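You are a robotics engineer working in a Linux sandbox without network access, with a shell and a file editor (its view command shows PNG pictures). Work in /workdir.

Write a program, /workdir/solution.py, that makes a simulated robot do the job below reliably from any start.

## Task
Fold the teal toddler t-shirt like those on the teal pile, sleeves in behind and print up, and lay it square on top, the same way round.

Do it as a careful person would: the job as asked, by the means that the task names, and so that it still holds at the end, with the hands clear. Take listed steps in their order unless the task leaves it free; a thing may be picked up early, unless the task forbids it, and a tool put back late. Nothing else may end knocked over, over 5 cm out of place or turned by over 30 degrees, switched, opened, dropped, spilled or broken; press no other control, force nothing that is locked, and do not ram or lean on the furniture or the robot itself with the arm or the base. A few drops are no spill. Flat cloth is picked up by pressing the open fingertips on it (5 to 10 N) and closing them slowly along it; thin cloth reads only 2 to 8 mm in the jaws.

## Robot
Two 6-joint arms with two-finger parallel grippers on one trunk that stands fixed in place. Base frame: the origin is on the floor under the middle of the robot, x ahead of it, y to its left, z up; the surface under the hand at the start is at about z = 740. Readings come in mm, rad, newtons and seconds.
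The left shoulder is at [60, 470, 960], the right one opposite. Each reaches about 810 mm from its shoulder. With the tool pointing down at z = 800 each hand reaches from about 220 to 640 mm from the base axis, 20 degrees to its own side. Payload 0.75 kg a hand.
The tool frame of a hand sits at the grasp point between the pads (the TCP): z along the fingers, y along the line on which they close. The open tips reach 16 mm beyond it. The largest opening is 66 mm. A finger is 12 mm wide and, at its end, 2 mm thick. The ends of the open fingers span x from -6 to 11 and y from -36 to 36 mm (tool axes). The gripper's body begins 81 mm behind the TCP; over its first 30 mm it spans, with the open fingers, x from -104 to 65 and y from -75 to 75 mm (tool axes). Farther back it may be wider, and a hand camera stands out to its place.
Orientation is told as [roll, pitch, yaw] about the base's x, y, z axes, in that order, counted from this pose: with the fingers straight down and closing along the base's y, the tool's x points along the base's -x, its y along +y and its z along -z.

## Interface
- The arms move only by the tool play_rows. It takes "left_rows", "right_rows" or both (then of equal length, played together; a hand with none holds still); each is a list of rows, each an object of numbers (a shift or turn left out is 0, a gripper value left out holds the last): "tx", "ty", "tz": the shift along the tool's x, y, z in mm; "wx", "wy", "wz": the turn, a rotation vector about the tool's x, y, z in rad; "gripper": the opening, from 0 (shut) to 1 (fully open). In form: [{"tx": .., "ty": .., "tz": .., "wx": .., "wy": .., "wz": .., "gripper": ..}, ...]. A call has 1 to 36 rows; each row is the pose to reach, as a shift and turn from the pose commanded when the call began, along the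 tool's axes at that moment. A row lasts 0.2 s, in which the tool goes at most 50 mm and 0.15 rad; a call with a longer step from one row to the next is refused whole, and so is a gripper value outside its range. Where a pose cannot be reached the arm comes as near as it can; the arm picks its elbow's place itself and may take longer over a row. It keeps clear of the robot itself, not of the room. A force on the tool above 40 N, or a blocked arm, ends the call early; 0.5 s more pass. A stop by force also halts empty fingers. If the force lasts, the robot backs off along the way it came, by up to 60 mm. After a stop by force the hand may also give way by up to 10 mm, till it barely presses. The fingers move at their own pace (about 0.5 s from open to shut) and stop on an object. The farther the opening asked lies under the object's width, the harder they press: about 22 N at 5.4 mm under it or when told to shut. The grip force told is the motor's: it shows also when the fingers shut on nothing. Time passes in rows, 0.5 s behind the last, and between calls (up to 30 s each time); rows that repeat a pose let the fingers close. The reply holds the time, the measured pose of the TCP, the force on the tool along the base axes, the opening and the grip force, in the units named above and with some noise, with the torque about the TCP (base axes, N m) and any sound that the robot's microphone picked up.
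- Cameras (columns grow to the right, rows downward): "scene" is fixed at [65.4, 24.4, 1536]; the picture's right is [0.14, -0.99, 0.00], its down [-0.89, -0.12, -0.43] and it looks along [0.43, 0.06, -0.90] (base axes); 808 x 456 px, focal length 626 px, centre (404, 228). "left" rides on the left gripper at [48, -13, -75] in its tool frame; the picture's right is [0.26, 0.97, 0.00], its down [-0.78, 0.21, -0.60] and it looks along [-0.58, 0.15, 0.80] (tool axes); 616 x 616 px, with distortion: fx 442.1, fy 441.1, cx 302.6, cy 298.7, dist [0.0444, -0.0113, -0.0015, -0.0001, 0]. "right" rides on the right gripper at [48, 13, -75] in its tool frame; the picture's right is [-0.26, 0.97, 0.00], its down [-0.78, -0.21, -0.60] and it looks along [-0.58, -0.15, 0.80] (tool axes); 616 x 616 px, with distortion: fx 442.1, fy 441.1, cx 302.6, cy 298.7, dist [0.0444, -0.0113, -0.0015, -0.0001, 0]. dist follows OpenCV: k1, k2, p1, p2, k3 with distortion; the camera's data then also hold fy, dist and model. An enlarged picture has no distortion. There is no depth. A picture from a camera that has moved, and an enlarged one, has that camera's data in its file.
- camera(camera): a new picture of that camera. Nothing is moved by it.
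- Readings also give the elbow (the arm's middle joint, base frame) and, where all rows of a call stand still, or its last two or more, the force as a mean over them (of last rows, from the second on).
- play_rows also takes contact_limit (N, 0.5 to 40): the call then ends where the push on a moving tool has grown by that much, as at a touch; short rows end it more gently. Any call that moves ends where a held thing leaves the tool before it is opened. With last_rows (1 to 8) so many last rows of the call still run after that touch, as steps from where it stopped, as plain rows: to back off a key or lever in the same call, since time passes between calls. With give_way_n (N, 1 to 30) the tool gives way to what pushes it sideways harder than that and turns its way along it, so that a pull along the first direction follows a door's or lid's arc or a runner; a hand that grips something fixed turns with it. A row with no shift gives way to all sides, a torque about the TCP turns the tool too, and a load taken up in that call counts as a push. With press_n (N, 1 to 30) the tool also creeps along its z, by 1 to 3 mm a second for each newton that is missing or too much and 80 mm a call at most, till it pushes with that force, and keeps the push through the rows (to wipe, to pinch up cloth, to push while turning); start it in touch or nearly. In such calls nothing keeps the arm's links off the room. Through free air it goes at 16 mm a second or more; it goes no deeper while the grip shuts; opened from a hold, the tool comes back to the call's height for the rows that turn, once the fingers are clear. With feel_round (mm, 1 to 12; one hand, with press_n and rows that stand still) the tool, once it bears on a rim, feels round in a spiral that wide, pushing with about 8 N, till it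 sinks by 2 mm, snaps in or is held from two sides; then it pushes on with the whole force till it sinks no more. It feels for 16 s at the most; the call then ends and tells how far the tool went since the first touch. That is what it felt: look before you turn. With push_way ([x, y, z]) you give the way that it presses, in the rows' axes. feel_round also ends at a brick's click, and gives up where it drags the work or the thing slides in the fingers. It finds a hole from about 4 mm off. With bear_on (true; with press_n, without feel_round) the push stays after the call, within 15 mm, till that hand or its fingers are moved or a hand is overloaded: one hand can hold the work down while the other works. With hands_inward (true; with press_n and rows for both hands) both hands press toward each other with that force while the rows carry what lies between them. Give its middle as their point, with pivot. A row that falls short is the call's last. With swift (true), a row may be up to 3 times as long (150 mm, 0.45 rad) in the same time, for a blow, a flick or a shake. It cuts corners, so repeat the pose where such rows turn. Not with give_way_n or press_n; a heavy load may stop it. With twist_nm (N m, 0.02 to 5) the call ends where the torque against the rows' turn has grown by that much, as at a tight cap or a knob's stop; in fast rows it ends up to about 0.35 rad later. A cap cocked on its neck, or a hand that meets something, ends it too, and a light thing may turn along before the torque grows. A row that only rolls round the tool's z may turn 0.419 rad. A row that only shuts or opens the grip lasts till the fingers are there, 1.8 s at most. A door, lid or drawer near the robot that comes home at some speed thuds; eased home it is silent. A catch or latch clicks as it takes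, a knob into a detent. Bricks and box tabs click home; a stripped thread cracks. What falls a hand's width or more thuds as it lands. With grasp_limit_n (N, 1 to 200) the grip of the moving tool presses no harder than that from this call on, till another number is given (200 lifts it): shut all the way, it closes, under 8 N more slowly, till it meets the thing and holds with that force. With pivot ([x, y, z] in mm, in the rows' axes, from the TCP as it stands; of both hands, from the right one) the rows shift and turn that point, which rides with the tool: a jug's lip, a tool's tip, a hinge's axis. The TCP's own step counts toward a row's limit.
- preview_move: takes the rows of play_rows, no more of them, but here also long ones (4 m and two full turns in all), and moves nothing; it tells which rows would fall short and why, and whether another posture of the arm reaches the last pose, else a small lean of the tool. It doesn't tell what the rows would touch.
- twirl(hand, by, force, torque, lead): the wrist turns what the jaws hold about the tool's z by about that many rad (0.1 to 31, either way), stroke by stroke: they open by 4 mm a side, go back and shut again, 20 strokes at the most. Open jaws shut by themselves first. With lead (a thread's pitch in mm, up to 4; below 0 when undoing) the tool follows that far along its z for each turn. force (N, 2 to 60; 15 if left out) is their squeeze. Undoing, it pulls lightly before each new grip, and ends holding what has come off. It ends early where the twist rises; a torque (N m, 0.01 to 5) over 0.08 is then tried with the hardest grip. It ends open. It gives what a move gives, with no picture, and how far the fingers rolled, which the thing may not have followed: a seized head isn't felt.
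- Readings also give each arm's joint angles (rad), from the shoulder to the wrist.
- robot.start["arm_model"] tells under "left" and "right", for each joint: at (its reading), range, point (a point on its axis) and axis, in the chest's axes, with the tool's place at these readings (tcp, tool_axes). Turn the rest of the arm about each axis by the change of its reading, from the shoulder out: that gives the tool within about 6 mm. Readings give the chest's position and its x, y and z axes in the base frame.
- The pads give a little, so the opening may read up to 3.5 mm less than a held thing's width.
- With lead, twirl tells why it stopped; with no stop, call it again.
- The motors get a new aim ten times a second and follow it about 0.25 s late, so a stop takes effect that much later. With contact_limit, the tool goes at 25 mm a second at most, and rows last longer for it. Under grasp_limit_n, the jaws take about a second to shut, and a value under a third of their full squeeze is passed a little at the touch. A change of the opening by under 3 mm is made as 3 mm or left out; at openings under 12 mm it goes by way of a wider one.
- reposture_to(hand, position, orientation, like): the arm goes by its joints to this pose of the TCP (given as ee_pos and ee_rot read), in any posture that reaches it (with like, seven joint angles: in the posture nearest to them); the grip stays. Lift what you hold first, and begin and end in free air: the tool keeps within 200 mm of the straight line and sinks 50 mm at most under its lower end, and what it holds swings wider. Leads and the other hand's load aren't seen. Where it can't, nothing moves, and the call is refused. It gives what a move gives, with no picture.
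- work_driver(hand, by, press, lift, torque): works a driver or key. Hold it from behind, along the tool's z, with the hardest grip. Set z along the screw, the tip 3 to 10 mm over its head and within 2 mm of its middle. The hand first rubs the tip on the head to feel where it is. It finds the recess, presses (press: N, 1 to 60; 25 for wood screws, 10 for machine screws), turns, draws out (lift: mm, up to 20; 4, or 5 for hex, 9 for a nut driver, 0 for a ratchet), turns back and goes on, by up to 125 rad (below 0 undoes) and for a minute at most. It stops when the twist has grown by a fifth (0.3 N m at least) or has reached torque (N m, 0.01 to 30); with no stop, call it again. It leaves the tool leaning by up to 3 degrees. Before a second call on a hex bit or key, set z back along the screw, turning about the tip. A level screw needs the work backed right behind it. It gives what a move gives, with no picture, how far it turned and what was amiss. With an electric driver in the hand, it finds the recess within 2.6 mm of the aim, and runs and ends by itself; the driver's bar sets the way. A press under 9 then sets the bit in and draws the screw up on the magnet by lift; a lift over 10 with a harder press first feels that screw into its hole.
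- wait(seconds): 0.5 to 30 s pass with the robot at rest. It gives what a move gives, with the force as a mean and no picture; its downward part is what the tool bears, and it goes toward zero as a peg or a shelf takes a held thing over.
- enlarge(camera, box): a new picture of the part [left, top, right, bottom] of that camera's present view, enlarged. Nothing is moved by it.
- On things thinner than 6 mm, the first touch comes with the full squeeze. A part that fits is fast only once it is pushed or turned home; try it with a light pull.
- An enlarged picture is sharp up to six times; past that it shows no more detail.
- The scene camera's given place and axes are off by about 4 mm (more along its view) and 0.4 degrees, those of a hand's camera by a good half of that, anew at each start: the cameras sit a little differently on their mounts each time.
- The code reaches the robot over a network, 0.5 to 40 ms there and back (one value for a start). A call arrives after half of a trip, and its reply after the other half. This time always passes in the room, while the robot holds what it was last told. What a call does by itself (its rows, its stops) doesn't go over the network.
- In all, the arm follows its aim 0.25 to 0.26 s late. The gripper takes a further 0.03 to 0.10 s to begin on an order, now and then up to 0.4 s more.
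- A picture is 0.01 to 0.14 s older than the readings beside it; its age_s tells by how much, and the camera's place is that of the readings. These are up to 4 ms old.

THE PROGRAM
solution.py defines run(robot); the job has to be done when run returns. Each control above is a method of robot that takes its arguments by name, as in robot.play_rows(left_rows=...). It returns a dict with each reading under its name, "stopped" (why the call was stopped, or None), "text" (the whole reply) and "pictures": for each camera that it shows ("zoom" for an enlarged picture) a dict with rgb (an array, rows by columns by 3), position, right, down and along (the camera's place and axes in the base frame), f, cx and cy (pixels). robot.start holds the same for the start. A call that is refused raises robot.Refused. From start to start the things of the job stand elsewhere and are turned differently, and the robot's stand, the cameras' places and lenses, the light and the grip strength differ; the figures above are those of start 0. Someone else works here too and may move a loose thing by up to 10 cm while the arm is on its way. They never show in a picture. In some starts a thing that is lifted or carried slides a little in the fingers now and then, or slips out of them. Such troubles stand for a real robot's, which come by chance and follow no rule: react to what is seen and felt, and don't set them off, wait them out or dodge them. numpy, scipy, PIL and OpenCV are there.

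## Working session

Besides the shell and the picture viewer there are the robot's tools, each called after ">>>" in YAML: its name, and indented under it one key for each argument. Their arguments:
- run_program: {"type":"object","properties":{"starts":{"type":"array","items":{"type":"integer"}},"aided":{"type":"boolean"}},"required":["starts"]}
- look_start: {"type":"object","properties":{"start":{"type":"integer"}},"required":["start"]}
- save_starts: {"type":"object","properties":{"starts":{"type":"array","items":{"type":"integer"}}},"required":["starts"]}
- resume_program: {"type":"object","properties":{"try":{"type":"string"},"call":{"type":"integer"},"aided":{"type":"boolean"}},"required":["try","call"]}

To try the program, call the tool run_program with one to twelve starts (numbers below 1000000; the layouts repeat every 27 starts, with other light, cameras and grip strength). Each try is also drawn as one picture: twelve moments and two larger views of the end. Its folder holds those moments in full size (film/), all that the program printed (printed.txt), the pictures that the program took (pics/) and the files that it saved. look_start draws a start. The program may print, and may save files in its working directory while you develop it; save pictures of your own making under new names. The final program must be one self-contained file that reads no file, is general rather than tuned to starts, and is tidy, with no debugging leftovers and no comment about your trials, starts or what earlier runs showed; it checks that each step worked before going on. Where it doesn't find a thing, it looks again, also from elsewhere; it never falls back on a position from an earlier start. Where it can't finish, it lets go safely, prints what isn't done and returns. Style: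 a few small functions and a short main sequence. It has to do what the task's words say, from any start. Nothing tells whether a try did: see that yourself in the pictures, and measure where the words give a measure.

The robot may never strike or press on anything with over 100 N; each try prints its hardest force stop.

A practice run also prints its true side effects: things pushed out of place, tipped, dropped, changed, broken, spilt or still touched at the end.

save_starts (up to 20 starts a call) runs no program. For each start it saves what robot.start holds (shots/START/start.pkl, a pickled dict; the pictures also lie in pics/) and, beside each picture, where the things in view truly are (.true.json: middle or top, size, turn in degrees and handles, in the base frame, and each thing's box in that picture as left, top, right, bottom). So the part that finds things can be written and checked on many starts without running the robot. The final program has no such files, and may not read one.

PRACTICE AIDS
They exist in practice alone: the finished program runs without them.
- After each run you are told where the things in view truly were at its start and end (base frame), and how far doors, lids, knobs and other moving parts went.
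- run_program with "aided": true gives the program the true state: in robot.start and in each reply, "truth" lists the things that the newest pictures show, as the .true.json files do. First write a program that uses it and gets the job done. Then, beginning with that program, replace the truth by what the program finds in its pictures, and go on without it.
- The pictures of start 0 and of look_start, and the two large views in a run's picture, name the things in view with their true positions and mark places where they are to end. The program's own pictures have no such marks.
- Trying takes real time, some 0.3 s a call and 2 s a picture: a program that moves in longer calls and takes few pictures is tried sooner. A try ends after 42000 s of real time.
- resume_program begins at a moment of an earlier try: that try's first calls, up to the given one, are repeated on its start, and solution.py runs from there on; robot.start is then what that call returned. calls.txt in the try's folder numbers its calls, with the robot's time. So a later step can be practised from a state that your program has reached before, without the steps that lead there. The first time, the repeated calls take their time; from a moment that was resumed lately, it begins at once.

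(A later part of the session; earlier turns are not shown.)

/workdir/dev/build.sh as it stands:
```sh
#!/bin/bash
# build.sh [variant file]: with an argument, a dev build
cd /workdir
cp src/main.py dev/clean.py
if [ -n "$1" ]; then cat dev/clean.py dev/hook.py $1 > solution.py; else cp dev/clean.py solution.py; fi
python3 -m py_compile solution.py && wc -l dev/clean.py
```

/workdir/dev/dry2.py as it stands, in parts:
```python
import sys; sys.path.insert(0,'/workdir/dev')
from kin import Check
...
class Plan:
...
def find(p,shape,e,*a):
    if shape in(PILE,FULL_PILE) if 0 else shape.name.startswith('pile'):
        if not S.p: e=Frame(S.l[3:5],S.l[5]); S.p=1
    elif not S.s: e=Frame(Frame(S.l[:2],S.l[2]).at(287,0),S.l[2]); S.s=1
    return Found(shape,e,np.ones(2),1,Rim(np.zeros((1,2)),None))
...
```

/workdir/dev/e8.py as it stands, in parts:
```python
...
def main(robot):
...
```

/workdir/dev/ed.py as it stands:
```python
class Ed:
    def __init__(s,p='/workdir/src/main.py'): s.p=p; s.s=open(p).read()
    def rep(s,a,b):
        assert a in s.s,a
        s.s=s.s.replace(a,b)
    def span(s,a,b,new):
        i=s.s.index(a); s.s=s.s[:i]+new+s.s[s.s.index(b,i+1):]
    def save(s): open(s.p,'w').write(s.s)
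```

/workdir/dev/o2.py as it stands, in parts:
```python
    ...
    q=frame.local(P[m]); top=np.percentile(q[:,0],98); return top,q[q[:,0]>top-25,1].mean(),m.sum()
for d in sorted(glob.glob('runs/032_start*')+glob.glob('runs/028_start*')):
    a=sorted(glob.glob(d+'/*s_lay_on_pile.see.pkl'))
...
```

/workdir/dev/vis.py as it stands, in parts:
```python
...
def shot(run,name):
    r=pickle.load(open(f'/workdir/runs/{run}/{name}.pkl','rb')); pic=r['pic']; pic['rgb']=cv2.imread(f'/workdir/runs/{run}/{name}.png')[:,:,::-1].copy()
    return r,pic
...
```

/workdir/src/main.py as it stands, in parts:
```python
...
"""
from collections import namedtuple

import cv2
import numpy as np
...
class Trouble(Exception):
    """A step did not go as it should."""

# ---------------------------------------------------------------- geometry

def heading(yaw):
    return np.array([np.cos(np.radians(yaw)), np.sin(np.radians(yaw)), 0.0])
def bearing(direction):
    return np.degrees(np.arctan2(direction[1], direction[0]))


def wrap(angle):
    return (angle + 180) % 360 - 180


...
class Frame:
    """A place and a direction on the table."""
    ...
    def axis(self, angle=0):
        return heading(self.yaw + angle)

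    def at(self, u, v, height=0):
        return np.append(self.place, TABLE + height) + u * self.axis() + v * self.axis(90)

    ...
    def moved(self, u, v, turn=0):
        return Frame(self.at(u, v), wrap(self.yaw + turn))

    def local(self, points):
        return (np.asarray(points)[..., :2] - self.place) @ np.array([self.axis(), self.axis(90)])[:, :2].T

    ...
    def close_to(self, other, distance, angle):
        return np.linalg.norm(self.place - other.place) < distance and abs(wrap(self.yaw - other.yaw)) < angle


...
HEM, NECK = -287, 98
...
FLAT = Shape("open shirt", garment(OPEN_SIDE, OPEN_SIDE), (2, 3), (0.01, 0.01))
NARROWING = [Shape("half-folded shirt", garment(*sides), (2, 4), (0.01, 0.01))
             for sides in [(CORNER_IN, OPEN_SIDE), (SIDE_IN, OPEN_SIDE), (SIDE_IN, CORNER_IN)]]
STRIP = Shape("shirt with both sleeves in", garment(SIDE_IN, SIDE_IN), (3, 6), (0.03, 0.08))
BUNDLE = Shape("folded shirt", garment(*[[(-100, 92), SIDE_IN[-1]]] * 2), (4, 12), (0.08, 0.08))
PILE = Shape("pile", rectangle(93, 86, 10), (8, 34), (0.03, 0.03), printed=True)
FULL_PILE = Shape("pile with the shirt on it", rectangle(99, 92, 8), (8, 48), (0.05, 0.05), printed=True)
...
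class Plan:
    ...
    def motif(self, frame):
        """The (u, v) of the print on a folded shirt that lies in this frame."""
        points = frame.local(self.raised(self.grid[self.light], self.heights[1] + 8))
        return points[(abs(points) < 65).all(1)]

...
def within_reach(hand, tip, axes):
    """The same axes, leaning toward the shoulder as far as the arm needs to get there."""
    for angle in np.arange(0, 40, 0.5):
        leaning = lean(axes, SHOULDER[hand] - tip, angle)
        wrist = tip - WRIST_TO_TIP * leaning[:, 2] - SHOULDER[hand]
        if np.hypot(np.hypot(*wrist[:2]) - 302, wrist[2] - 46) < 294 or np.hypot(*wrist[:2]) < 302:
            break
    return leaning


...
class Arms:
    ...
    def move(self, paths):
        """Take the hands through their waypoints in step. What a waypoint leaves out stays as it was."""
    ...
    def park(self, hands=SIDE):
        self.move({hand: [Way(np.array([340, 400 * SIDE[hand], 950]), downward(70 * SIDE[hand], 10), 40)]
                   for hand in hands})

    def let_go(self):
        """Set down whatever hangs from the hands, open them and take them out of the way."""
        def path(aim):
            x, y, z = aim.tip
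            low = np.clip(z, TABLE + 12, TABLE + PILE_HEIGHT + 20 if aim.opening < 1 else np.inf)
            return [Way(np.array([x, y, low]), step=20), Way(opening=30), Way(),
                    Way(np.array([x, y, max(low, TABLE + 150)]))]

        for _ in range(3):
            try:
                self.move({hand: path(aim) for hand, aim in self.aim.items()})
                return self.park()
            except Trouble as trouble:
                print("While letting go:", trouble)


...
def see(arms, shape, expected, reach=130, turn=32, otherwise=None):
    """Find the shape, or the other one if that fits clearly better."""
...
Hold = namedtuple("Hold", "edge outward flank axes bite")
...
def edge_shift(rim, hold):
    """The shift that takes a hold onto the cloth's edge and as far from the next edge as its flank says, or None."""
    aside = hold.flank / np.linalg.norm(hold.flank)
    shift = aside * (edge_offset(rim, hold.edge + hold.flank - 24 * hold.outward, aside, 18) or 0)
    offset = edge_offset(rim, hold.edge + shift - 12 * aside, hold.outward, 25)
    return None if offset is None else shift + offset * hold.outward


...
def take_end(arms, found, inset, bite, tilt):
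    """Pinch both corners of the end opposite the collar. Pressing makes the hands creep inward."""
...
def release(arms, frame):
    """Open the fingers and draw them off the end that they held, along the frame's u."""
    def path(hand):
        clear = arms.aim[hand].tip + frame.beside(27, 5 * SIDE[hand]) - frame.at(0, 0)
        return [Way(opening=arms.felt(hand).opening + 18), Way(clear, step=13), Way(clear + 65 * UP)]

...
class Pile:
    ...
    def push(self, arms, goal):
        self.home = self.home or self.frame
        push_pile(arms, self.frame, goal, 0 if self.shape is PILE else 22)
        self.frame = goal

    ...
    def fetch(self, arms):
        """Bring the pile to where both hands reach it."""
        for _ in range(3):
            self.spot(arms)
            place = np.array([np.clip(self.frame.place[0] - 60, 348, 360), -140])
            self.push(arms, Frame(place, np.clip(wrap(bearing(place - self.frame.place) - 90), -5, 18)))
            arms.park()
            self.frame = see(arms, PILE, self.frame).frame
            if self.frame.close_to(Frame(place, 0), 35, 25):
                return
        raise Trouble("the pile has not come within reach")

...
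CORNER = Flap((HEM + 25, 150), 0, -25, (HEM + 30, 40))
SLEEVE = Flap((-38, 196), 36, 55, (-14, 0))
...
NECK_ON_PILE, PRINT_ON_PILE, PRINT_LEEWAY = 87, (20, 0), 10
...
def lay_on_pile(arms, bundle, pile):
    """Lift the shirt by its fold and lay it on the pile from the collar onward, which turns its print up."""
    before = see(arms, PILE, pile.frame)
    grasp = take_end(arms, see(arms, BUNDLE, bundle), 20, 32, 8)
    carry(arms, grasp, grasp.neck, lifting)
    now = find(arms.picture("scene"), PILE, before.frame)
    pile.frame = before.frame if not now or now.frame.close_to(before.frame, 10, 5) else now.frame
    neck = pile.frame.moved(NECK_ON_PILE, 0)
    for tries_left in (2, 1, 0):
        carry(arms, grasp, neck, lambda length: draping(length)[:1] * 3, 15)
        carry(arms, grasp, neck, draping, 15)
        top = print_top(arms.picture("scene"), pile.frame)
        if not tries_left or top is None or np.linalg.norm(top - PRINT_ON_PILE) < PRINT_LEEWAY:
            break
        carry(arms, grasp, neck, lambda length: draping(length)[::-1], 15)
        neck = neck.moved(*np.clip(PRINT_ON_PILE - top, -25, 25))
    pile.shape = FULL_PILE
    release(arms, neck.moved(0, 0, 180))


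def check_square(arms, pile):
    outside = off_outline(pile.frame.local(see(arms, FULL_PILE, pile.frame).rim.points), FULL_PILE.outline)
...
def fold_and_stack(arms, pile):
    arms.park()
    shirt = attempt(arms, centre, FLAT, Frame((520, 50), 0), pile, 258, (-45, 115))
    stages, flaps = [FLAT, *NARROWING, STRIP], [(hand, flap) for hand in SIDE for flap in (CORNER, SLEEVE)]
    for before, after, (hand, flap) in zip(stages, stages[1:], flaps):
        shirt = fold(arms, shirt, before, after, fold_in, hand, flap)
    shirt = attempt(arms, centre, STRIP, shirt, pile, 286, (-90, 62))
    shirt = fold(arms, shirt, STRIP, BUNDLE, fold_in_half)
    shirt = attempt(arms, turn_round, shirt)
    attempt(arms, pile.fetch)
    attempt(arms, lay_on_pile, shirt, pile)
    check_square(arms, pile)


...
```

```bash
cd /workdir; grep -h -i "reach" runs/*/log.txt | cut -c1-420 | sort | uniq | head -12; python3 dev/dry2.py "print_top=lambda *a:None" | head -30
```

```text
    raise Trouble(self.reading["stopped"] or "a place is out of reach")
#10 pic scene bring_into_reach.see teal t:[430.0, 39.0, 742.0],None c=[[228.0, -114.0, 742.0], [228.0, 187.0, 743.0]] n=[608.0, 43.0, 742.0] folded:[320.0, -409.0, 770.0],-94.0 folded:[325.0, -404.0, 750.0],-96.0
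#10 pic scene bring_into_reach.see teal t:[431.0, 35.0, 742.0],None c=[[228.0, -116.0, 742.0], [230.0, 185.0, 743.0]] n=[609.0, 38.0, 742.0] folded:[320.0, -409.0, 770.0],-94.0 folded:[325.0, -404.0, 750.0],-96.0
#10 pic scene bring_into_reach.see teal t:[431.0, 36.0, 742.0],None c=[[233.0, -120.0, 742.0], [227.0, 181.0, 742.0]] n=[610.0, 43.0, 742.0] folded:[446.0, -387.0, 770.0],-96.0 folded:[451.0, -383.0, 750.0],-99.0
#10 pic scene bring_into_reach.see teal t:[432.0, 37.0, 742.0],None c=[[231.0, -115.0, 742.0], [230.0, 186.0, 743.0]] n=[610.0, 41.0, 742.0] folded:[320.0, -409.0, 770.0],-94.0 folded:[325.0, -404.0, 750.0],-96.0
#10 pic scene bring_into_reach.see teal t:[432.0, 37.0, 742.0],None c=[[234.0, -120.0, 742.0], [227.0, 181.0, 743.0]] n=[610.0, 45.0, 742.0] folded:[446.0, -387.0, 770.0],-96.0 folded:[451.0, -383.0, 750.0],-99.0
#10 pic scene bring_into_reach.see teal t:[433.0, 49.0, 742.0],None c=[[234.0, -106.0, 742.0], [229.0, 195.0, 743.0]] n=[611.0, 57.0, 742.0] folded:[446.0, -387.0, 770.0],-96.0 folded:[451.0, -383.0, 750.0],-99.0
#10 pic scene bring_into_reach.see teal t:[436.0, 44.0, 742.0],None c=[[211.0, -73.0, 742.0], [260.0, 225.0, 743.0]] n=[613.0, 18.0, 742.0] folded:[376.0, -301.0, 770.0],-104.0 folded:[381.0, -298.0, 750.0],-107.0
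#10 pic scene bring_into_reach.see teal t:[436.0, 54.0, 742.0],None c=[[213.0, -64.0, 742.0], [259.0, 233.0, 743.0]] n=[613.0, 30.0, 742.0] folded:[377.0, -301.0, 770.0],-104.0 folded:[381.0, -298.0, 750.0],-107.0
#10 pic scene bring_into_reach.see teal t:[437.0, 46.0, 742.0],None c=[[213.0, -71.0, 742.0], [261.0, 226.0, 743.0]] n=[614.0, 21.0, 742.0] folded:[376.0, -301.0, 770.0],-104.0 folded:[381.0, -298.0, 750.0],-107.0
#10 pic scene bring_into_reach.see teal t:[445.0, 19.0, 742.0],None c=[[296.0, -183.0, 742.0], [210.0, 106.0, 743.0]] n=[615.0, 72.0, 742.0] folded:[440.0, -383.0, 770.0],-74.0 folded:[443.0, -372.0, 750.0],-76.0
#10 pic scene bring_into_reach.see teal t:[445.0, 8.0, 742.0],None c=[[292.0, -192.0, 742.0], [213.0, 98.0, 743.0]] n=[616.0, 58.0, 742.0] folded:[440.0, -383.0, 770.0],-74.0 folded:[443.0, -372.0, 750.0],-76.0
0 187 {'left plate': (11.6, '66lay_on_pile.release')}
1 188 {'left lean': (3.9, '64lay_on_pile.carry'), 'left plate': (11.6, '66lay_on_pile.release'), 'right plate': (11.6, '66lay_on_pile.release')}
2 188 {'left plate': (11.6, '66lay_on_pile.release')}
3 192 {'left plate': (11.6, '66lay_on_pile.release'), 'right plate': (11.6, '66lay_on_pile.release')}
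4 188 {'left plate': (11.6, '66lay_on_pile.release'), 'right plate': (11.6, '66lay_on_pile.release')}
5 190 {'left plate': (11.6, '66lay_on_pile.release')}
6 191 {'left plate': (11.6, '66lay_on_pile.release')}
7 198 {'left plate': (11.6, '69lay_on_pile.release')}
8 188 {'left plate': (11.6, '66lay_on_pile.release'), 'right plate': (11.6, '66lay_on_pile.release')}
9 190 {'left plate': (11.6, '66lay_on_pile.release')}
10 190 {'left plate': (11.6, '66lay_on_pile.release')}
11 189 {'left plate': (11.6, '66lay_on_pile.release')}
12 190 {'left plate': (11.6, '66lay_on_pile.release')}
13 180 {'left plate': (11.6, '61lay_on_pile.release'), 'right plate': (11.6, '61lay_on_pile.release')}
20 192 {'left plate': (11.6, '66lay_on_pile.release')}
21 194 {'left lean': (3.9, '67lay_on_pile.carry'), 'left plate': (11.6, '69lay_on_pile.release'), 'right plate': (11.6, '69lay_on_pile.release')}
22 193 {'left plate': (11.6, '66lay_on_pile.release')}
23 196 {'left plate': (8.9, '69lay_on_pile.release')}
```

```bash
cd /workdir; grep -h -i "out of reach" runs/*/log.txt runs/*/printed.txt runs/*/calls.txt | cut -c1-500 | sort | uniq | head -8; cat dev/kin.py | head -70; for s in 162 164 165 166 168 170 172 173; do grep "lay_on_pile.carry L" runs/032_start$s/log.txt | sed -n 2p | cut -c1-160; done
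```

```text
    raise Trouble(self.reading["stopped"] or "a place is out of reach")
#100 t=189.4 put_back.push.push_pile R [ 235 -605  750] e=[ 2  1 49] F=[ 1 -3  6] g=63.7/0  right hand out of reach, approached as far as the arm can: row 18 (row 18: the arm would meet the robot's body; short by 21.0 mm and 0.0 rad)
#104 t=194.8 put_back.push.push_pile R [ 232 -412  750] e=[ 6  3 49] F=[1 3 2] g=65.5/0  right hand out of reach, approached as far as the arm can: row 13 (row 13: the arm would meet the robot's body; short by 14.0 mm and 0.0 rad)
#107 t=202.4 put_back.push.push_pile R [ 232 -412  750] e=[ 0 -1 68] F=[ 0 -1  7] g=65.5/0  right hand out of reach, approached as far as the arm can: row 12 (row 12: the arm would meet the robot's body; short by 12.0 mm and 0.0 rad)
#113 t=209.7 put_back.push.push_pile R [ 194 -395  750] e=[  2   3 121] F=[-2 -3  8] g=66.0/0  right hand out of reach, approached as far as the arm can: row 10 (row 10: the arm would meet the robot's body; short by 12.0 mm and 0.0 rad)
#115 t=163.7 put_back.push.push_pile R [242 -68 750] e=[ 3  5 44] F=[0 3 4] g=66.0/0  right hand out of reach, approached as far as the arm can: row 16 (row 16: the arm would meet the robot's body; short by 6.0 mm and 0.0 rad)
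#116 t=216.1 put_back.push.push_pile R [ 194 -395  750] e=[ -1   0 117] F=[4 3 2] g=66.0/0  right hand out of reach, approached as far as the arm can: row 10 (row 10: the arm would meet the robot's body; short by 14.0 mm and 0.0 rad)
#117 t=178.7 put_back.push.push_pile R [ 158 -398  750] e=[ 28   2 131] F=[ 8  5 -2] g=66.1/0  right hand out of reach, approached as far as the arm can: row 6 (row 6: the arm would meet the robot's body; short by 9.0 mm and 0.052 rad)
import numpy as np
SH={'left':np.array([60,470,960.]),'right':np.array([60,-470,960.])}
def joints(h,tip,R):
    """az, q2, q3, q4, q5, q6 (deg) on the start's branch"""
    w=tip-216*R[:,2]-SH[h]; az=np.arctan2(w[1],w[0]); r=np.hypot(w[0],w[1]); d=np.hypot(r,w[2])
    c=(306**2+d*d-300**2)/(2*306*d)
    if c>1: return None
    up=np.arctan2(r,w[2])-np.arccos(c); e=np.array([np.cos(az),np.sin(az),0]); z=np.array([0,0,1.])
    E=306*(np.sin(up)*e+np.cos(up)*z); f=(w-E)/300; a=np.cross(z,e); dn=np.cross(a,f)
    t=R[:,2]; q5=np.arccos(t@f); q4=np.arctan2(t@a,t@dn)
    a2=np.cross(f,t); a2/=np.linalg.norm(a2)
    q6=np.arctan2(np.cross(a2,R[:,1])@t,a2@R[:,1])
    return np.degrees([az,up-0.196,np.arccos(np.clip(E@f/306,-1,1)),q4,q5,q6])
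BODY=np.array([[x,y,z] for x in(-104,-50,0,65) for y in(-75,0,75) for z in(-97,-127)]+[[85,y,-95] for y in(-30,30)]+[[x,y,-160] for x in(-104,40) for y in(-40,40)]+[[0,y,0] for y in(-36,36)],float)
class Check:
    def __init__(s): s.worst={}; s.prev={}
    def note(s,k,v,tag):
        if k not in s.worst or v<s.worst[k][0]: s.worst[k]=(round(float(v),1),tag)
    def row(s,P,tag):
        for h,(p,R) in P.items():
            q=joints(h,p,R)
            if q is None: s.note(h+' reach',-99,tag); continue
            s.note(h+' q2',70-q[1],tag); s.note(h+' q5',126-q[4],tag); s.note(h+' q5min',q[4],tag)
            if h in s.prev: q[5]+=360*np.round((s.prev[h][5]-q[5])/360)
            s.note(h+' roll',175-abs(q[5]),tag); s.prev[h]=q
            B=p+BODY@R.T; s.note(h+' plate',np.max([B[:,0]-180,B[:,2]-850],0).min(),tag); s.note(h+' table',B[:-2,2].min()-740,tag)
        A,B=[p+BODY@R.T for p,R in P.values()]; n=P['left'][0]-P['right'][0]; n[2]=0; n/=np.linalg.norm(n)
        s.note('hands',(A@n).min()-(B@n).max(),tag)
if __name__=='__main__':
    import pickle; from scipy.spatial.transform import Rotation as Rot
    for s in(0,1):
      st=pickle.load(open(f'/workdir/shots/{s}/start.pkl','rb'))
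      for h in SH:
        R=Rot.from_euler('xyz',st[h+'_ee_rot']).as_matrix()@np.diag([-1,1,-1]); print(joints(h,np.array(st[h+'_ee_pos'])+16*R[:,2],R).round(1),np.degrees(st[h+'_joint angles']).round(1))
#129 t=201.0 lay_on_pile.carry L [454 -50 973] e=[-1  0 -1] F=[-15  16  -5] g=6.5/8 R [ 469 -207  973] e=[-2  1 -9] F=[-3  0 -6] g=6.8/13  
#121 t=190.4 lay_on_pile.carry L [453 -42 965] e=[0 3 2] F=[-17  21  -6] g=5.1/33 R [ 487 -192  965] e=[-2  3 -2] F=[-12  -6  -4] g=6.2/25  
#106 t=178.2 lay_on_pile.carry L [439 -67 977] e=[1 3 3] F=[-16  21  -6] g=7.5/5 R [ 437 -224  977] e=[ 1  2 -8] F=[ 9  6 -2] g=7.8/6  
#119 t=186.4 lay_on_pile.carry L [439 -49 978] e=[1 2 2] F=[-18  22  -8] g=6.7/19 R [ 465 -193  978] e=[  2   2 -12] F=[15  8  1] g=7.8/6  
#128 t=213.5 lay_on_pile.carry L [430 -47 968] e=[0 1 4] F=[-15  19  -6] g=6.3/14 R [ 462 -189  968] e=[  1   3 -11] F=[13 10  1] g=6.8/15  
#119 t=192.3 lay_on_pile.carry L [429 -43 973] e=[0 1 2] F=[-14  17  -7] g=6.4/11 R [ 460 -204  973] e=[ -3   3 -11] F=[-4  0 -7] g=6.7/10  
#123 t=190.7 lay_on_pile.carry L [407 -17 965] e=[1 2 3] F=[-14  18  -6] g=6.2/19 R [ 479 -175  965] e=[-2  1 -5] F=[-8 -2 -4] g=6.6/20  
#120 t=208.1 lay_on_pile.carry L [438 -38 981] e=[2 1 0] F=[ 3 -3  5] g=6.8/14 R [ 479 -193  981] e=[ -2   1 -16] F=[-3 -1 -3] g=5.3/24  
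```

```bash
cd /workdir; cat > /tmp/e.py <<'E'
import sys; sys.path.insert(0,'dev')
from ed import Ed
e=Ed()
e.rep("np.arange(0, 40, 0.5)","np.arange(0, 50, 0.5)")
e.span("            place = np.array([np.clip(self.frame.place[0] - 60","        raise Trouble(\"the pile has not come","""            x = np.clip(self.frame.place[0] - 60, 355, 365)
            yaw = np.clip(wrap(bearing((x, -130) - self.frame.place) - 90), -5, 18)
            goal = Frame((x, -124 - max(yaw, 0)), yaw)
            self.push(arms, goal)
            arms.park()
            self.frame = see(arms, PILE, goal).frame
            if self.frame.close_to(goal, 30, 15):
                return
""")
e.rep("""    pile.shape = FULL_PILE
    release(arms, neck.moved(0, 0, 180))
""","""    pile.shape = FULL_PILE
    with suppress(Trouble):
        release(arms, neck.moved(0, 0, 180))
    arms.let_go()
""")
e.rep("from collections import namedtuple\n","from collections import namedtuple\nfrom contextlib import suppress\n")
e.span("            try:\n                self.move({hand: path(aim)","\n\n# ------","""            with suppress(Trouble):
                self.move({hand: path(aim) for hand, aim in self.aim.items()})
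                return self.park()
""")
e.save()
E
python3 /tmp/e.py; dev/build.sh; python3 dev/dry2.py | sed -n '1,4p;14,20p'
cat > dev/o3.py <<'E'
import sys,glob,os,time; sys.path.insert(0,'/workdir/dev')
from vis import shot,save
exec(open('/workdir/src/main.py').read())
from multiprocessing import Pool
stages=[FLAT,*NARROWING,STRIP,BUNDLE]
def job(d):
    G=lambda f:(lambda r,p:(r,{a:np.asarray(b) for a,b in p.items()}))(*shot(os.path.basename(d),os.path.basename(f)[:-4]))
    out=[d[-3:]]; last=None
    for f in sorted(glob.glob(d+'/*_s_fold_*see.pkl')):
        r,p=G(f); s=[x for x in r['truth'] if 'neck' in x][0]
        if last==s['lies_open']: continue
        last=s['lies_open']; F=[find(p,sh,Frame((540,0),0)) for sh in stages]
        o=f"  {os.path.basename(f)[:16]} open {last} "+' '.join('  -  ' if x is None else f'{x.agreement:.3f}' for x in F)
        b=max([x for x in F if x],key=lambda x:x.agreement,default=None)
        if b:
            k=[x is b.shape for x in stages].index(True); o+=f" neck err {b.frame.local(s['neck']).round()-(98,0)} sc {b.scale.round(2)}"
            if k<4:
                side=1 if k<2 else -1; flap=[CORNER,SLEEVE][k%2]; sh=b.frame
                outward, along = sh.axis(side * (90 + flap.slant)), sh.axis(side * flap.slant)
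                x=edge_shift(b.rim,Hold(sh.at(*np.multiply(flap.edge, (1, side))), outward, flap.flank * along, None, 26))
                o+=f" shift {None if x is None else (round(x@outward),round(x@along))}"
            if k==4:
                class A: pass
                globals()['pinch']=lambda a,f,h:0
                g=take_end(None,b,15,26,2); o+=f" span {g.half_span:.0f} len {[round(x) for x in g.lengths.values()]}"
        out.append(o)
    for f in sorted(glob.glob(d+'/*spot_pile*.pkl')):
        r,p=G(f); t=[x for x in r['truth'] if 'folded' in x['name']]
        if not t: continue
        T=Frame(t[0]['centre'],t[0]['yaw']+90); sh=FULL_PILE if 'put_back' in f and '169' not in d else PILE
        x=find(p,sh,T); out.append(f"  {os.path.basename(f)[:16]} motif {len(Plan(p,T.place,150,sh.heights,2).motif(T))} "+('None' if x is None else f"{x.agreement:.2f} {T.local(x.frame.place).round()} {x.frame.yaw-T.yaw:.0f}"))
        if len(out)>14: break
    return '\n'.join(out)
with Pool(4) as P: print('\n'.join(P.map(job,sorted(glob.glob('runs/032_start*')))))
E
time python3 dev/o3.py
```

```text
771 dev/clean.py
0 208 {'left plate': (11.6, '72lay_on_pile.release')}
1 210 {'left lean': (1.5, '70lay_on_pile.carry'), 'left plate': (11.6, '72lay_on_pile.release'), 'right plate': (11.6, '72lay_on_pile.release')}
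2 211 {'left plate': (11.6, '72lay_on_pile.release')}
3 216 {'left lean': (3.2, '71lay_on_pile.carry'), 'left plate': (11.6, '72lay_on_pile.release'), 'right plate': (11.6, '72lay_on_pile.release')}
13 202 {'left lean': (1.9, '65lay_on_pile.carry'), 'left plate': (11.6, '67lay_on_pile.release'), 'right plate': (11.6, '67lay_on_pile.release')}
20 214 {'left plate': (11.6, '72lay_on_pile.release')}
21 216 {'left lean': (1.5, '73lay_on_pile.carry'), 'left plate': (11.6, '75lay_on_pile.release'), 'right plate': (11.6, '75lay_on_pile.release')}
22 216 {'left plate': (11.6, '72lay_on_pile.release')}
23 218 {'left plate': (11.6, '75lay_on_pile.release')}
162
  011_s_fold_corne open 1.0 0.995 0.932   -     -     -     -   neck err [1. 4.] sc [0.97 0.99] shift (0, 16)
  021_s_fold_corne open 0.97 0.915 0.998 0.926   -     -     -   neck err [4. 0.] sc [0.99 0.99] shift (-4, -13)
  032_s_fold_sleev open 0.82   -   0.891 0.997 0.918   -     -   neck err [3. 4.] sc [0.99 0.99] shift (-2, 7)
  044_s_fold_corne open 0.72   -     -   0.904 0.999 0.915   -   neck err [5. 5.] sc [0.99 1.  ] shift (0, -10)
  054_s_fold_sleev open 0.71   -     -   0.914 0.999 0.915   -   neck err [3. 2.] sc [0.98 1.  ] shift (-1, -8)
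  063_s_fold_sleev open 0.57   -     -     -   0.876 0.999 0.883 neck err [4. 1.] sc [0.97 1.  ] span 68 len [345, 340]
  088_s_fold_in_ha open 0.45   -     -     -     -     -   0.880 neck err [18.  4.] sc [1.09 1.  ]
  099_s_fold_in_ha open 0.3   -     -     -     -     -   0.998 neck err [-4.  6.] sc [0.88 1.01]
  004_r_centre.mak motif 1412 1.00 [  5. -24.] -1
  006_r_centre.mak motif 1441 1.00 [  1. -15.] 0
  112_r_fetch.spot motif 1448 0.99 [  2. -15.] 0
  139_r_put_back.s motif 1831 0.96 [  7. -13.] 3
  143_r_put_back.s motif 1820 0.99 [ 5. -6.] 5
163
  011_s_fold_corne open 1.0 0.997 0.931   -     -     -     -   neck err [-8. -1.] sc [0.98 1.  ] shift (3, 14)
  021_s_fold_corne open 0.93 0.903 0.997 0.931   -     -     -   neck err [-5. -0.] sc [1.   0.97] shift (-1, -14)
  004_r_centre.mak motif 1406 1.00 [-1.  5.] -3
  006_r_centre.mak motif 1502 1.00 [-1. -0.] -3
164
  011_s_fold_corne open 1.0 0.988 0.887   -     -     -     -   neck err [-6.  8.] sc [1. 1.] shift (0, 1)
  020_s_fold_corne open 0.95 0.872 0.993 0.950   -     -     -   neck err [ 3. -1.] sc [1. 1.] shift None
  031_s_fold_sleev open 0.82   -   0.950 0.994   -     -     -   neck err [-1. -0.] sc [1.01 1.01] shift (1, -1)
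  043_s_fold_corne open 0.72   -     -   0.909 0.999   -     -   neck err [7. 2.] sc [0.98 1.02] shift (3, -5)
  055_s_fold_sleev open 0.56   -     -     -     -   0.998   -   neck err [ -3. -17.] sc [1.   1.01] span 68 len [354, 353]
  080_s_fold_in_ha open 0.43   -     -     -   0.879 0.995 0.918 neck err [-91.  -4.] sc [0.99 1.03] span 74 len [348, 344]
  091_s_fold_in_ha open 0.28   -   0.889 0.888 0.966 0.978 0.996 neck err [-7. -2.] sc [0.89 1.  ]
  004_r_centre.mak motif 1269 1.00 [ -5. -17.] 1
  006_r_centre.mak motif 1424 1.00 [ -3. -11.] 2
  104_r_fetch.spot motif 1428 1.00 [ -2. -11.] 2
  131_r_put_back.s motif 1710 1.00 [  7. -10.] 3
  135_r_put_back.s motif 1578 1.00 [  3. -11.] 4
165
  011_s_fold_corne open 1.0 0.997 0.929   -     -     -     -   neck err [ 1. -7.] sc [0.98 1.  ] shift (-2, 3)
  021_s_fold_corne open 0.93 0.892 0.992 0.921   -     -     -   neck err [ 3. -4.] sc [1.   0.98] shift (-1, -19)
  032_s_fold_sleev open 0.81   -   0.910 0.997 0.919   -     -   neck err [ 1. -8.] sc [0.99 1.  ] shift (-2, 3)
  043_s_fold_corne open 0.69   -     -   0.888 0.993 0.907   -   neck err [  4. -10.] sc [1. 1.] shift (1, -14)
  054_s_fold_sleev open 0.56   -     -     -   0.888 0.997   -   neck err [  4. -10.] sc [0.99 1.02] span 61 len [350, 347]
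  061_s_fold_in_ha open 0.57   -     -     -   0.898 0.999 0.899 neck err [  4. -10.] sc [0.99 1.02] span 62 len [348, 348]
  073_s_fold_in_ha open 0.31   -     -     -     -     -   0.998 neck err [ 1. -8.] sc [0.92 1.01]
  004_r_centre.mak motif 1224 1.00 [ -2. -25.] -0
  006_r_centre.mak motif 1374 1.00 [ -9. -16.] 3
  090_r_fetch.spot motif 1375 1.00 [ -9. -16.] 3
  116_r_put_back.s motif 1619 0.99 [ 9. -5.] 4
  120_r_put_back.s motif 1752 1.00 [ -0. -14.] 5
166
  011_s_fold_corne open 1.0 0.996 0.928 0.877   -     -     -   neck err [1. 1.] sc [0.97 0.99] shift (2, 12)
  020_s_fold_corne open 0.98 0.935 0.996 0.911   -     -     -   neck err [ 3. -4.] sc [0.99 1.01] shift (3, -2)
  031_s_fold_sleev open 0.8   -   0.882 0.997 0.917   -     -   neck err [1. 5.] sc [0.99 0.98] shift (-4, 5)
  042_s_fold_corne open 0.7   -     -   0.890 0.999 0.900   -   neck err [4. 5.] sc [0.99 0.99] shift (-3, -9)
  053_s_fold_sleev open 0.55   -     -     -   0.880 0.999 0.876 neck err [4. 3.] sc [0.99 0.97] span 64 len [350, 348]
  079_s_fold_in_ha open 0.42   -     -     -     -     -   0.880 neck err [17.  4.] sc [1.09 0.97]
  090_s_fold_in_ha open 0.29   -     -     -     -     -   0.990 neck err [-1.  4.] sc [0.91 0.99]
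  004_r_centre.mak motif 1398 1.00 [-0. 15.] -3
  006_r_centre.mak motif 1496 1.00 [-2.  6.] -5
  103_r_fetch.spot motif 1507 1.00 [-2.  5.] -5
  129_r_put_back.s motif 1215 0.97 [-13.  11.] 0
  133_r_put_back.s motif 1289 1.00 [-10.   7.] -2
167
  011_s_fold_corne open 1.0 0.996 0.931   -     -     -     -   neck err [0. 3.] sc [0.97 1.  ] shift (2, 13)
  020_s_fold_corne open 0.96 0.925 0.995 0.918   -     -     -   neck err [ 2. -1.] sc [0.99 1.01] shift (3, -1)
  031_s_fold_sleev open 0.81   -   0.899 0.995 0.917   -     -   neck err [2. 2.] sc [0.99 0.99] shift (-4, 3)
  042_s_fold_corne open 0.68   -     -   0.890 0.999 0.921   -   neck err [3. 1.] sc [1.   0.99] shift (-1, -13)
  053_s_fold_sleev open 0.55   -     -     -   0.887 0.999 0.885 neck err [ 2. -1.] sc [0.98 1.  ] span 59 len [344, 344]
  004_r_centre.mak motif 1548 1.00 [ 3. 25.] -1
  006_r_centre.mak motif 1473 1.00 [ 0. 14.] -2
168
  011_s_fold_corne open 1.0 0.997 0.928   -     -     -     -   neck err [-2. -2.] sc [0.98 1.  ] shift (-2, 3)
  021_s_fold_corne open 0.95 0.917 0.997 0.918   -     -     -   neck err [ 0. -3.] sc [1. 1.] shift (-1, -9)
  032_s_fold_sleev open 0.8   -   0.891 0.997 0.917   -     -   neck err [0. 1.] sc [1.   0.99] shift (-2, 4)
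  043_s_fold_corne open 0.71   -     -   0.915 0.999 0.900   -   neck err [0. 6.] sc [1. 1.] shift (2, -1)
  055_s_fold_sleev open 0.54   -     -     -   0.874 0.999 0.891 neck err [1. 1.] sc [1.   0.95] span 60 len [354, 350]
  080_s_fold_in_ha open 0.43   -     -     -     -     -   0.870 neck err [13.  3.] sc [1.09 0.95]
  091_s_fold_in_ha open 0.28   -     -     -     -     -   0.995 neck err [-9.  0.] sc [0.86 0.99]
  004_r_centre.mak motif 1363 1.00 [-7.  5.] -3
  006_r_centre.mak motif 1514 0.98 [-4.  1.] -3
  104_r_fetch.spot motif 1531 1.00 [-4. -1.] -4
  138_r_put_back.s motif 1597 1.00 [-13.  -7.] -2
  142_r_put_back.s motif 1607 1.00 [-10.  -5.] -2
169
  015_s_fold_corne open 1.0 0.986 0.920   -     -     -     -   neck err [-3.  9.] sc [0.98 0.99] shift (1, 12)
  024_s_fold_corne open 0.92 0.891 0.980 0.916   -     -     -   neck err [0. 7.] sc [1.   0.98] shift (-5, -19)
  004_r_centre.mak motif 928 1.00 [-1. -1.] -3
  006_r_centre.mak motif 1450 1.00 [-4. -1.] -3
  008_r_centre.mak motif 1448 1.00 [-4. -2.] -3
  049_r_put_back.s motif 1459 0.94 [-4. -0.] -3
  051_r_put_back.s motif 1111 1.00 [-2.  0.] -3
  053_r_put_back.s motif 1445 0.93 [-4.  0.] -3
  055_r_put_back.s motif 0 None
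  057_r_put_back.s motif 1340 0.94 [-5.  6.] -1
  059_r_put_back.s motif 1340 1.00 [-6.  3.] -4
  061_r_put_back.s motif 1445 0.93 [-4.  0.] -3
  063_r_put_back.s motif 784 0.91 [-3.  6.] -5
  067_r_put_back.s motif 1449 0.94 [-4. -1.] -3
170
  011_s_fold_corne open 1.0 0.997 0.932   -     -     -     -   neck err [2. 9.] sc [0.97 0.99] shift (-2, 9)
  021_s_fold_corne open 0.95 0.909 0.990 0.937   -     -     -   neck err [5. 7.] sc [0.99 1.  ] shift (-8, -24)
  032_s_fold_sleev open 0.82   -   0.891 0.997 0.915   -     -   neck err [3. 7.] sc [0.99 1.01] shift (1, 5)
  043_s_fold_corne open 0.73   -     -   0.922 0.999 0.908   -   neck err [ 4. 12.] sc [0.99 1.02] shift (3, -2)
  054_s_fold_sleev open 0.58   -     -     -   0.886 0.999 0.878 neck err [ 5. 10.] sc [0.99 1.02] span 71 len [349, 345]
  079_s_fold_in_ha open 0.44   -     -     -     -     -   0.875 neck err [17. 12.] sc [1.08 1.  ]
  090_s_fold_in_ha open 0.3   -     -     -     -     -   0.992 neck err [-3. 10.] sc [0.87 1.02]
  004_r_centre.mak motif 1300 1.00 [ -1. -12.] -4
  006_r_centre.mak motif 1375 0.99 [ -3. -10.] -4
  103_r_fetch.spot motif 1382 1.00 [ -3. -10.] -3
171
  015_s_fold_corne open 1.0 0.973 0.930   -     -     -     -   neck err [1. 5.] sc [0.97 1.01] shift (8, 25)
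  004_r_centre.mak motif 1255 1.00 [-10. -10.] 3
  006_r_centre.mak motif 1397 1.00 [-8. -9.] 4
172
  011_s_fold_corne open 1.0 0.995 0.928   -     -     -     -   neck err [ 1. -0.] sc [0.98 1.  ] shift (-1, 6)
  021_s_fold_corne open 0.94 0.913 0.995 0.925   -     -     -   neck err [3. 1.] sc [1.   0.99] shift (-1, -13)
  032_s_fold_sleev open 0.82   -   0.907 0.996 0.919   -     -   neck err [ 2. -2.] sc [1.   1.01] shift (0, 3)
  043_s_fold_corne open 0.73   -     -   0.933 0.999 0.910   -   neck err [ 4. -0.] sc [1.   1.02] shift (3, -10)
  055_s_fold_sleev open 0.58   -     -     -   0.888 0.999 0.883 neck err [ 3. -7.] sc [0.99 1.03] span 69 len [348, 347]
  081_s_fold_in_ha open 0.46   -     -     -     -     -   0.876 neck err [16. -3.] sc [1.09 1.02]
  093_s_fold_in_ha open 0.29   -     -     -     -     -   0.991 neck err [-7.  9.] sc [0.86 1.1 ]
  004_r_centre.mak motif 1470 1.00 [-5. 25.] -1
  006_r_centre.mak motif 1415 1.00 [-7. 14.] -1
  106_r_fetch.spot motif 1422 1.00 [-6. 13.] -1
  133_r_put_back.s motif 1396 0.96 [-12.  -4.] -1
  137_r_put_back.s motif 1233 1.00 [-6.  6.] -2
173
  011_s_fold_corne open 1.0 0.996 0.932   -     -     -     -   neck err [0. 2.] sc [0.97 1.  ] shift (2, 15)
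  020_s_fold_corne open 0.97 0.927 0.996 0.921   -     -     -   neck err [ 2. -3.] sc [0.99 1.01] shift (4, -2)
  031_s_fold_sleev open 0.8   -   0.896 0.997 0.917   -     -   neck err [-1.  4.] sc [0.99 0.99] shift (-3, 4)
  042_s_fold_corne open 0.68   -     -   0.879 0.999 0.922   -   neck err [2. 2.] sc [0.99 0.98] shift (-1, -17)
  053_s_fold_sleev open 0.56   -     -     -   0.903 0.999 0.890 neck err [2. 5.] sc [0.98 1.03] span 65 len [345, 346]
  060_s_fold_in_ha open 0.57   -     -     -   0.898 0.999 0.875 neck err [1. 6.] sc [0.97 1.04] span 66 len [342, 342]
  073_s_fold_in_ha open 0.32   -     -     -     -     -   0.997 neck err [2. 3.] sc [0.94 1.03]
  004_r_centre.mak motif 1363 1.00 [-2.  3.] -5
  006_r_centre.mak motif 1425 1.00 [-3.  1.] -5
  090_r_fetch.spot motif 1433 1.00 [-2. -0.] -5
  103_r_fetch.spot motif 1415 1.00 [-4.  3.] -5
real	1m6.605s
user	2m3.291s
sys	0m5.452s
```

```bash
cd /workdir; python3 dev/g.py 032 162,163,166,167,169,171,173,170 '*s_fold_corner.fold_in.see:0' 4 480 270; grep -h "centre.slide" runs/032_start171/log.txt runs/032_start163/log.txt | cut -c1-200;  grep -h "find open" runs/032_start171/log.txt runs/032_start163/log.txt | cut -c1-200 | head -8
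```

```text
#7 t=12.0 centre.slide L [514 168 729] e=[ 1 -9 19] F=[-18   8  16] g=48.3/0 R [424 -60 729] e=[ 2  6 10] F=[2 2 5] g=49.8/0  
#8 t=15.3 centre.slide L [500 115 830] e=[ -4   4 -22] F=[-3  1 -5] g=50.1/0 R [ 500 -115  830] e=[ -5  -2 -22] F=[ 1  0 -7] g=50.1/0  
#11 t=21.5 centre.slide L [515 134 729] e=[ 3 -9 19] F=[-8  4 14] g=49.8/0 R [ 493 -110  729] e=[1 5 9] F=[2 2 5] g=48.6/0  
#12 t=23.5 centre.slide L [494 115 830] e=[ -5   3 -22] F=[-2  2 -7] g=50.1/0 R [ 494 -115  830] e=[ -4  -3 -22] F=[ 1  1 -6] g=48.6/0  
#7 t=11.6 centre.slide L [472 187 729] e=[ 0 -7 13] F=[-4  1 12] g=49.2/0 R [482 -52 729] e=[ 0  7 15] F=[-1  0  9] g=49.2/0  
#8 t=14.3 centre.slide L [499 115 830] e=[ -7   3 -23] F=[-3  3 -6] g=48.9/0 R [ 499 -115  830] e=[ -7  -1 -21] F=[-2 -1 -6] g=48.9/0  
   find open shirt [0.98 1.  ] exp [520.  50.] 0 -> [508.  39.] -21.5 size [399. 477.]
   find open shirt [1.   0.99] exp [545.   0.] 0 -> [546.   8.] -5.2 size [391. 475.]
   find open shirt [0.99 0.98] exp [539.   0.] 0 -> [538.   6.] -1.6 size [388. 481.]
   find open shirt [0.99 0.98] exp [538.   6.] -2 -> [538.   6.] -1.8 size [387. 481.]
   find open shirt [0.92 0.99] exp [538.   6.] -2 -> [537.   6.] -1.1 size [388. 480.]
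   find open shirt [1. 1.] exp [520.  50.] 0 -> [520.  69.] 2.3 size [398. 476.]
   find open shirt [1.   0.99] exp [544.   0.] 0 -> [540.   6.] -0.7 size [389. 476.]
   find open shirt [1. 1.] exp [540.   6.] -1 -> [540.   6.] -0.7 size [389. 476.]
```

View /workdir/m.png

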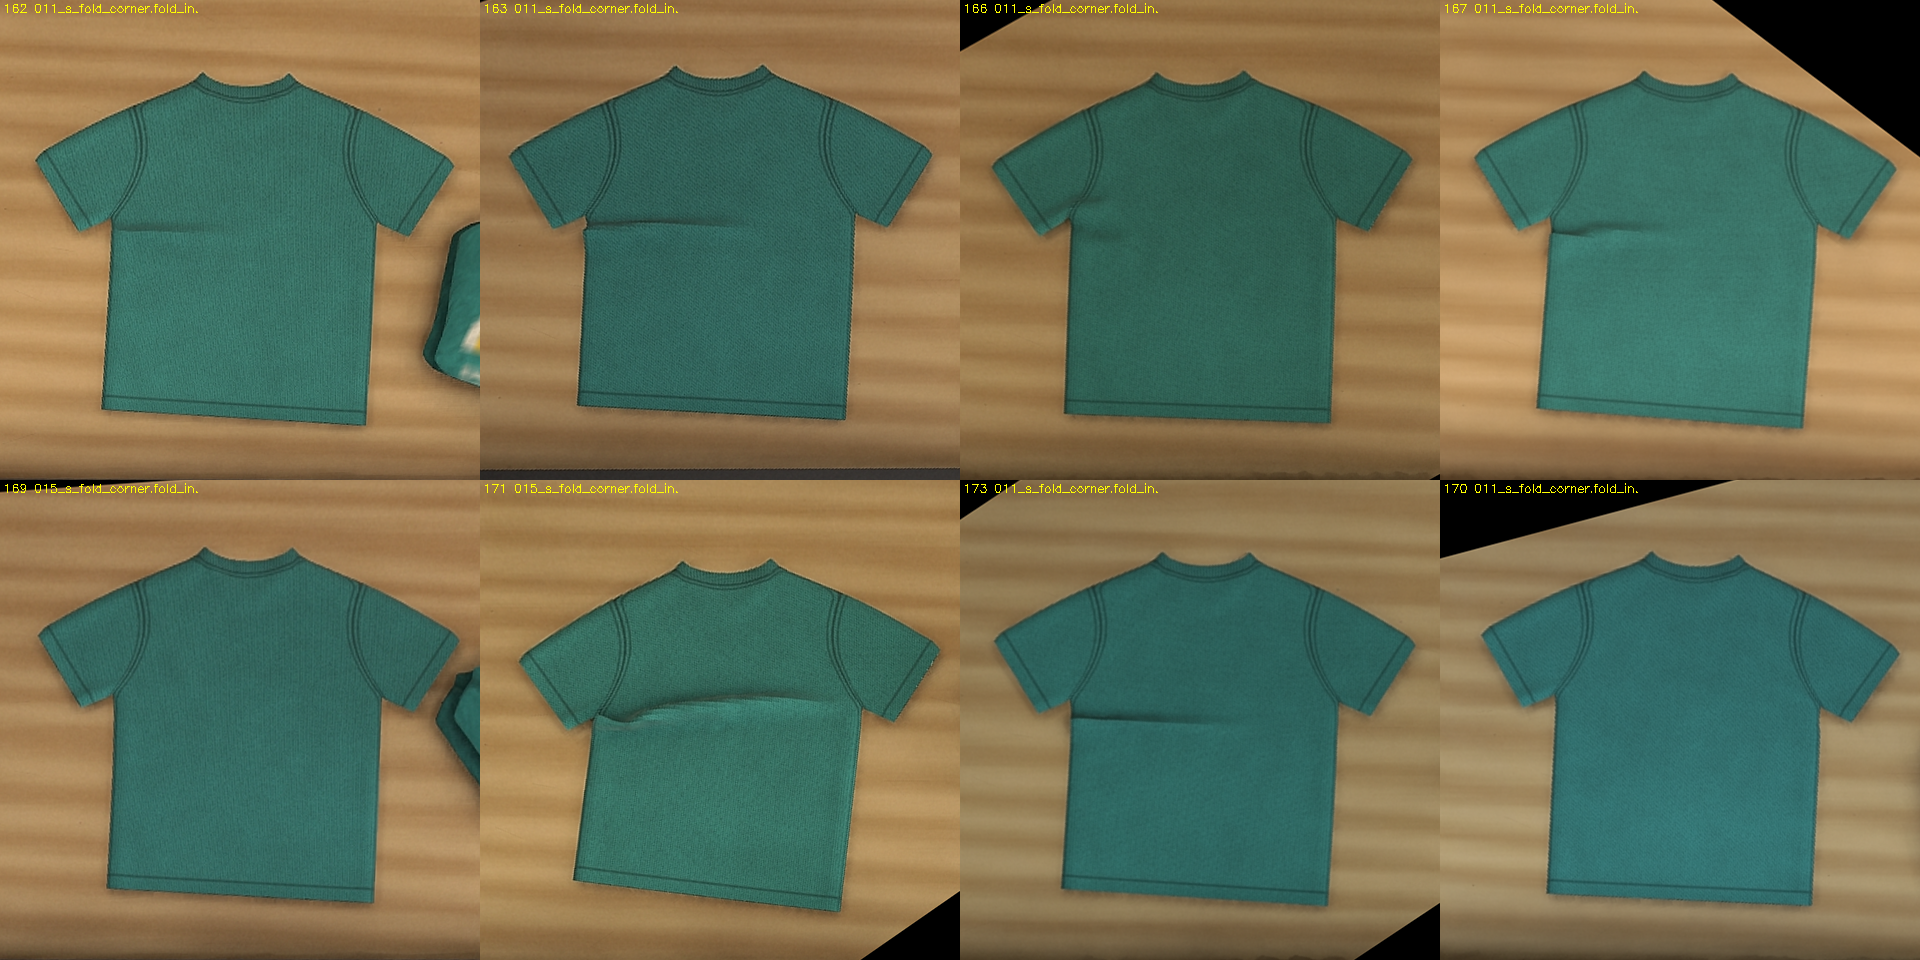

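```bash
cd /workdir; sed -i 's/pile, 258, (-45, 115))/pile, 258, (-80, 125))/' src/main.py; cat > dev/v1.py <<'E'
def VARIANT(n):
    k=n%27
    return dict(CORNER=CORNER._replace(landing=(HEM+[26,34][k%2],40)),PRINT_LEEWAY=4 if k%3==0 else 10)
E
dev/build.sh dev/v1.py; python3 dev/dry2.py | sed 's/left plate[^)]*)//; s/right plate[^)]*release.)//' | cut -c1-200
```

```text
771 dev/clean.py
0 208 {'}
1 210 {'left lean': (1.5, '70lay_on_pile.carry'), ', '}
2 210 {'}
3 216 {'left lean': (3.2, '71lay_on_pile.carry'), ', '}
4 209 {'left lean': (4.3, '70lay_on_pile.carry'), ', '}
5 212 {'}
6 214 {'}
7 219 {'}
8 210 {', '}
9 213 {'}
10 212 {'}
11 212 {'}
12 212 {'}
13 202 {'left lean': (1.9, '65lay_on_pile.carry'), ', '}
20 214 {'}
21 216 {'left lean': (1.5, '73lay_on_pile.carry'), ', '}
22 216 {'}
23 218 {'}
```

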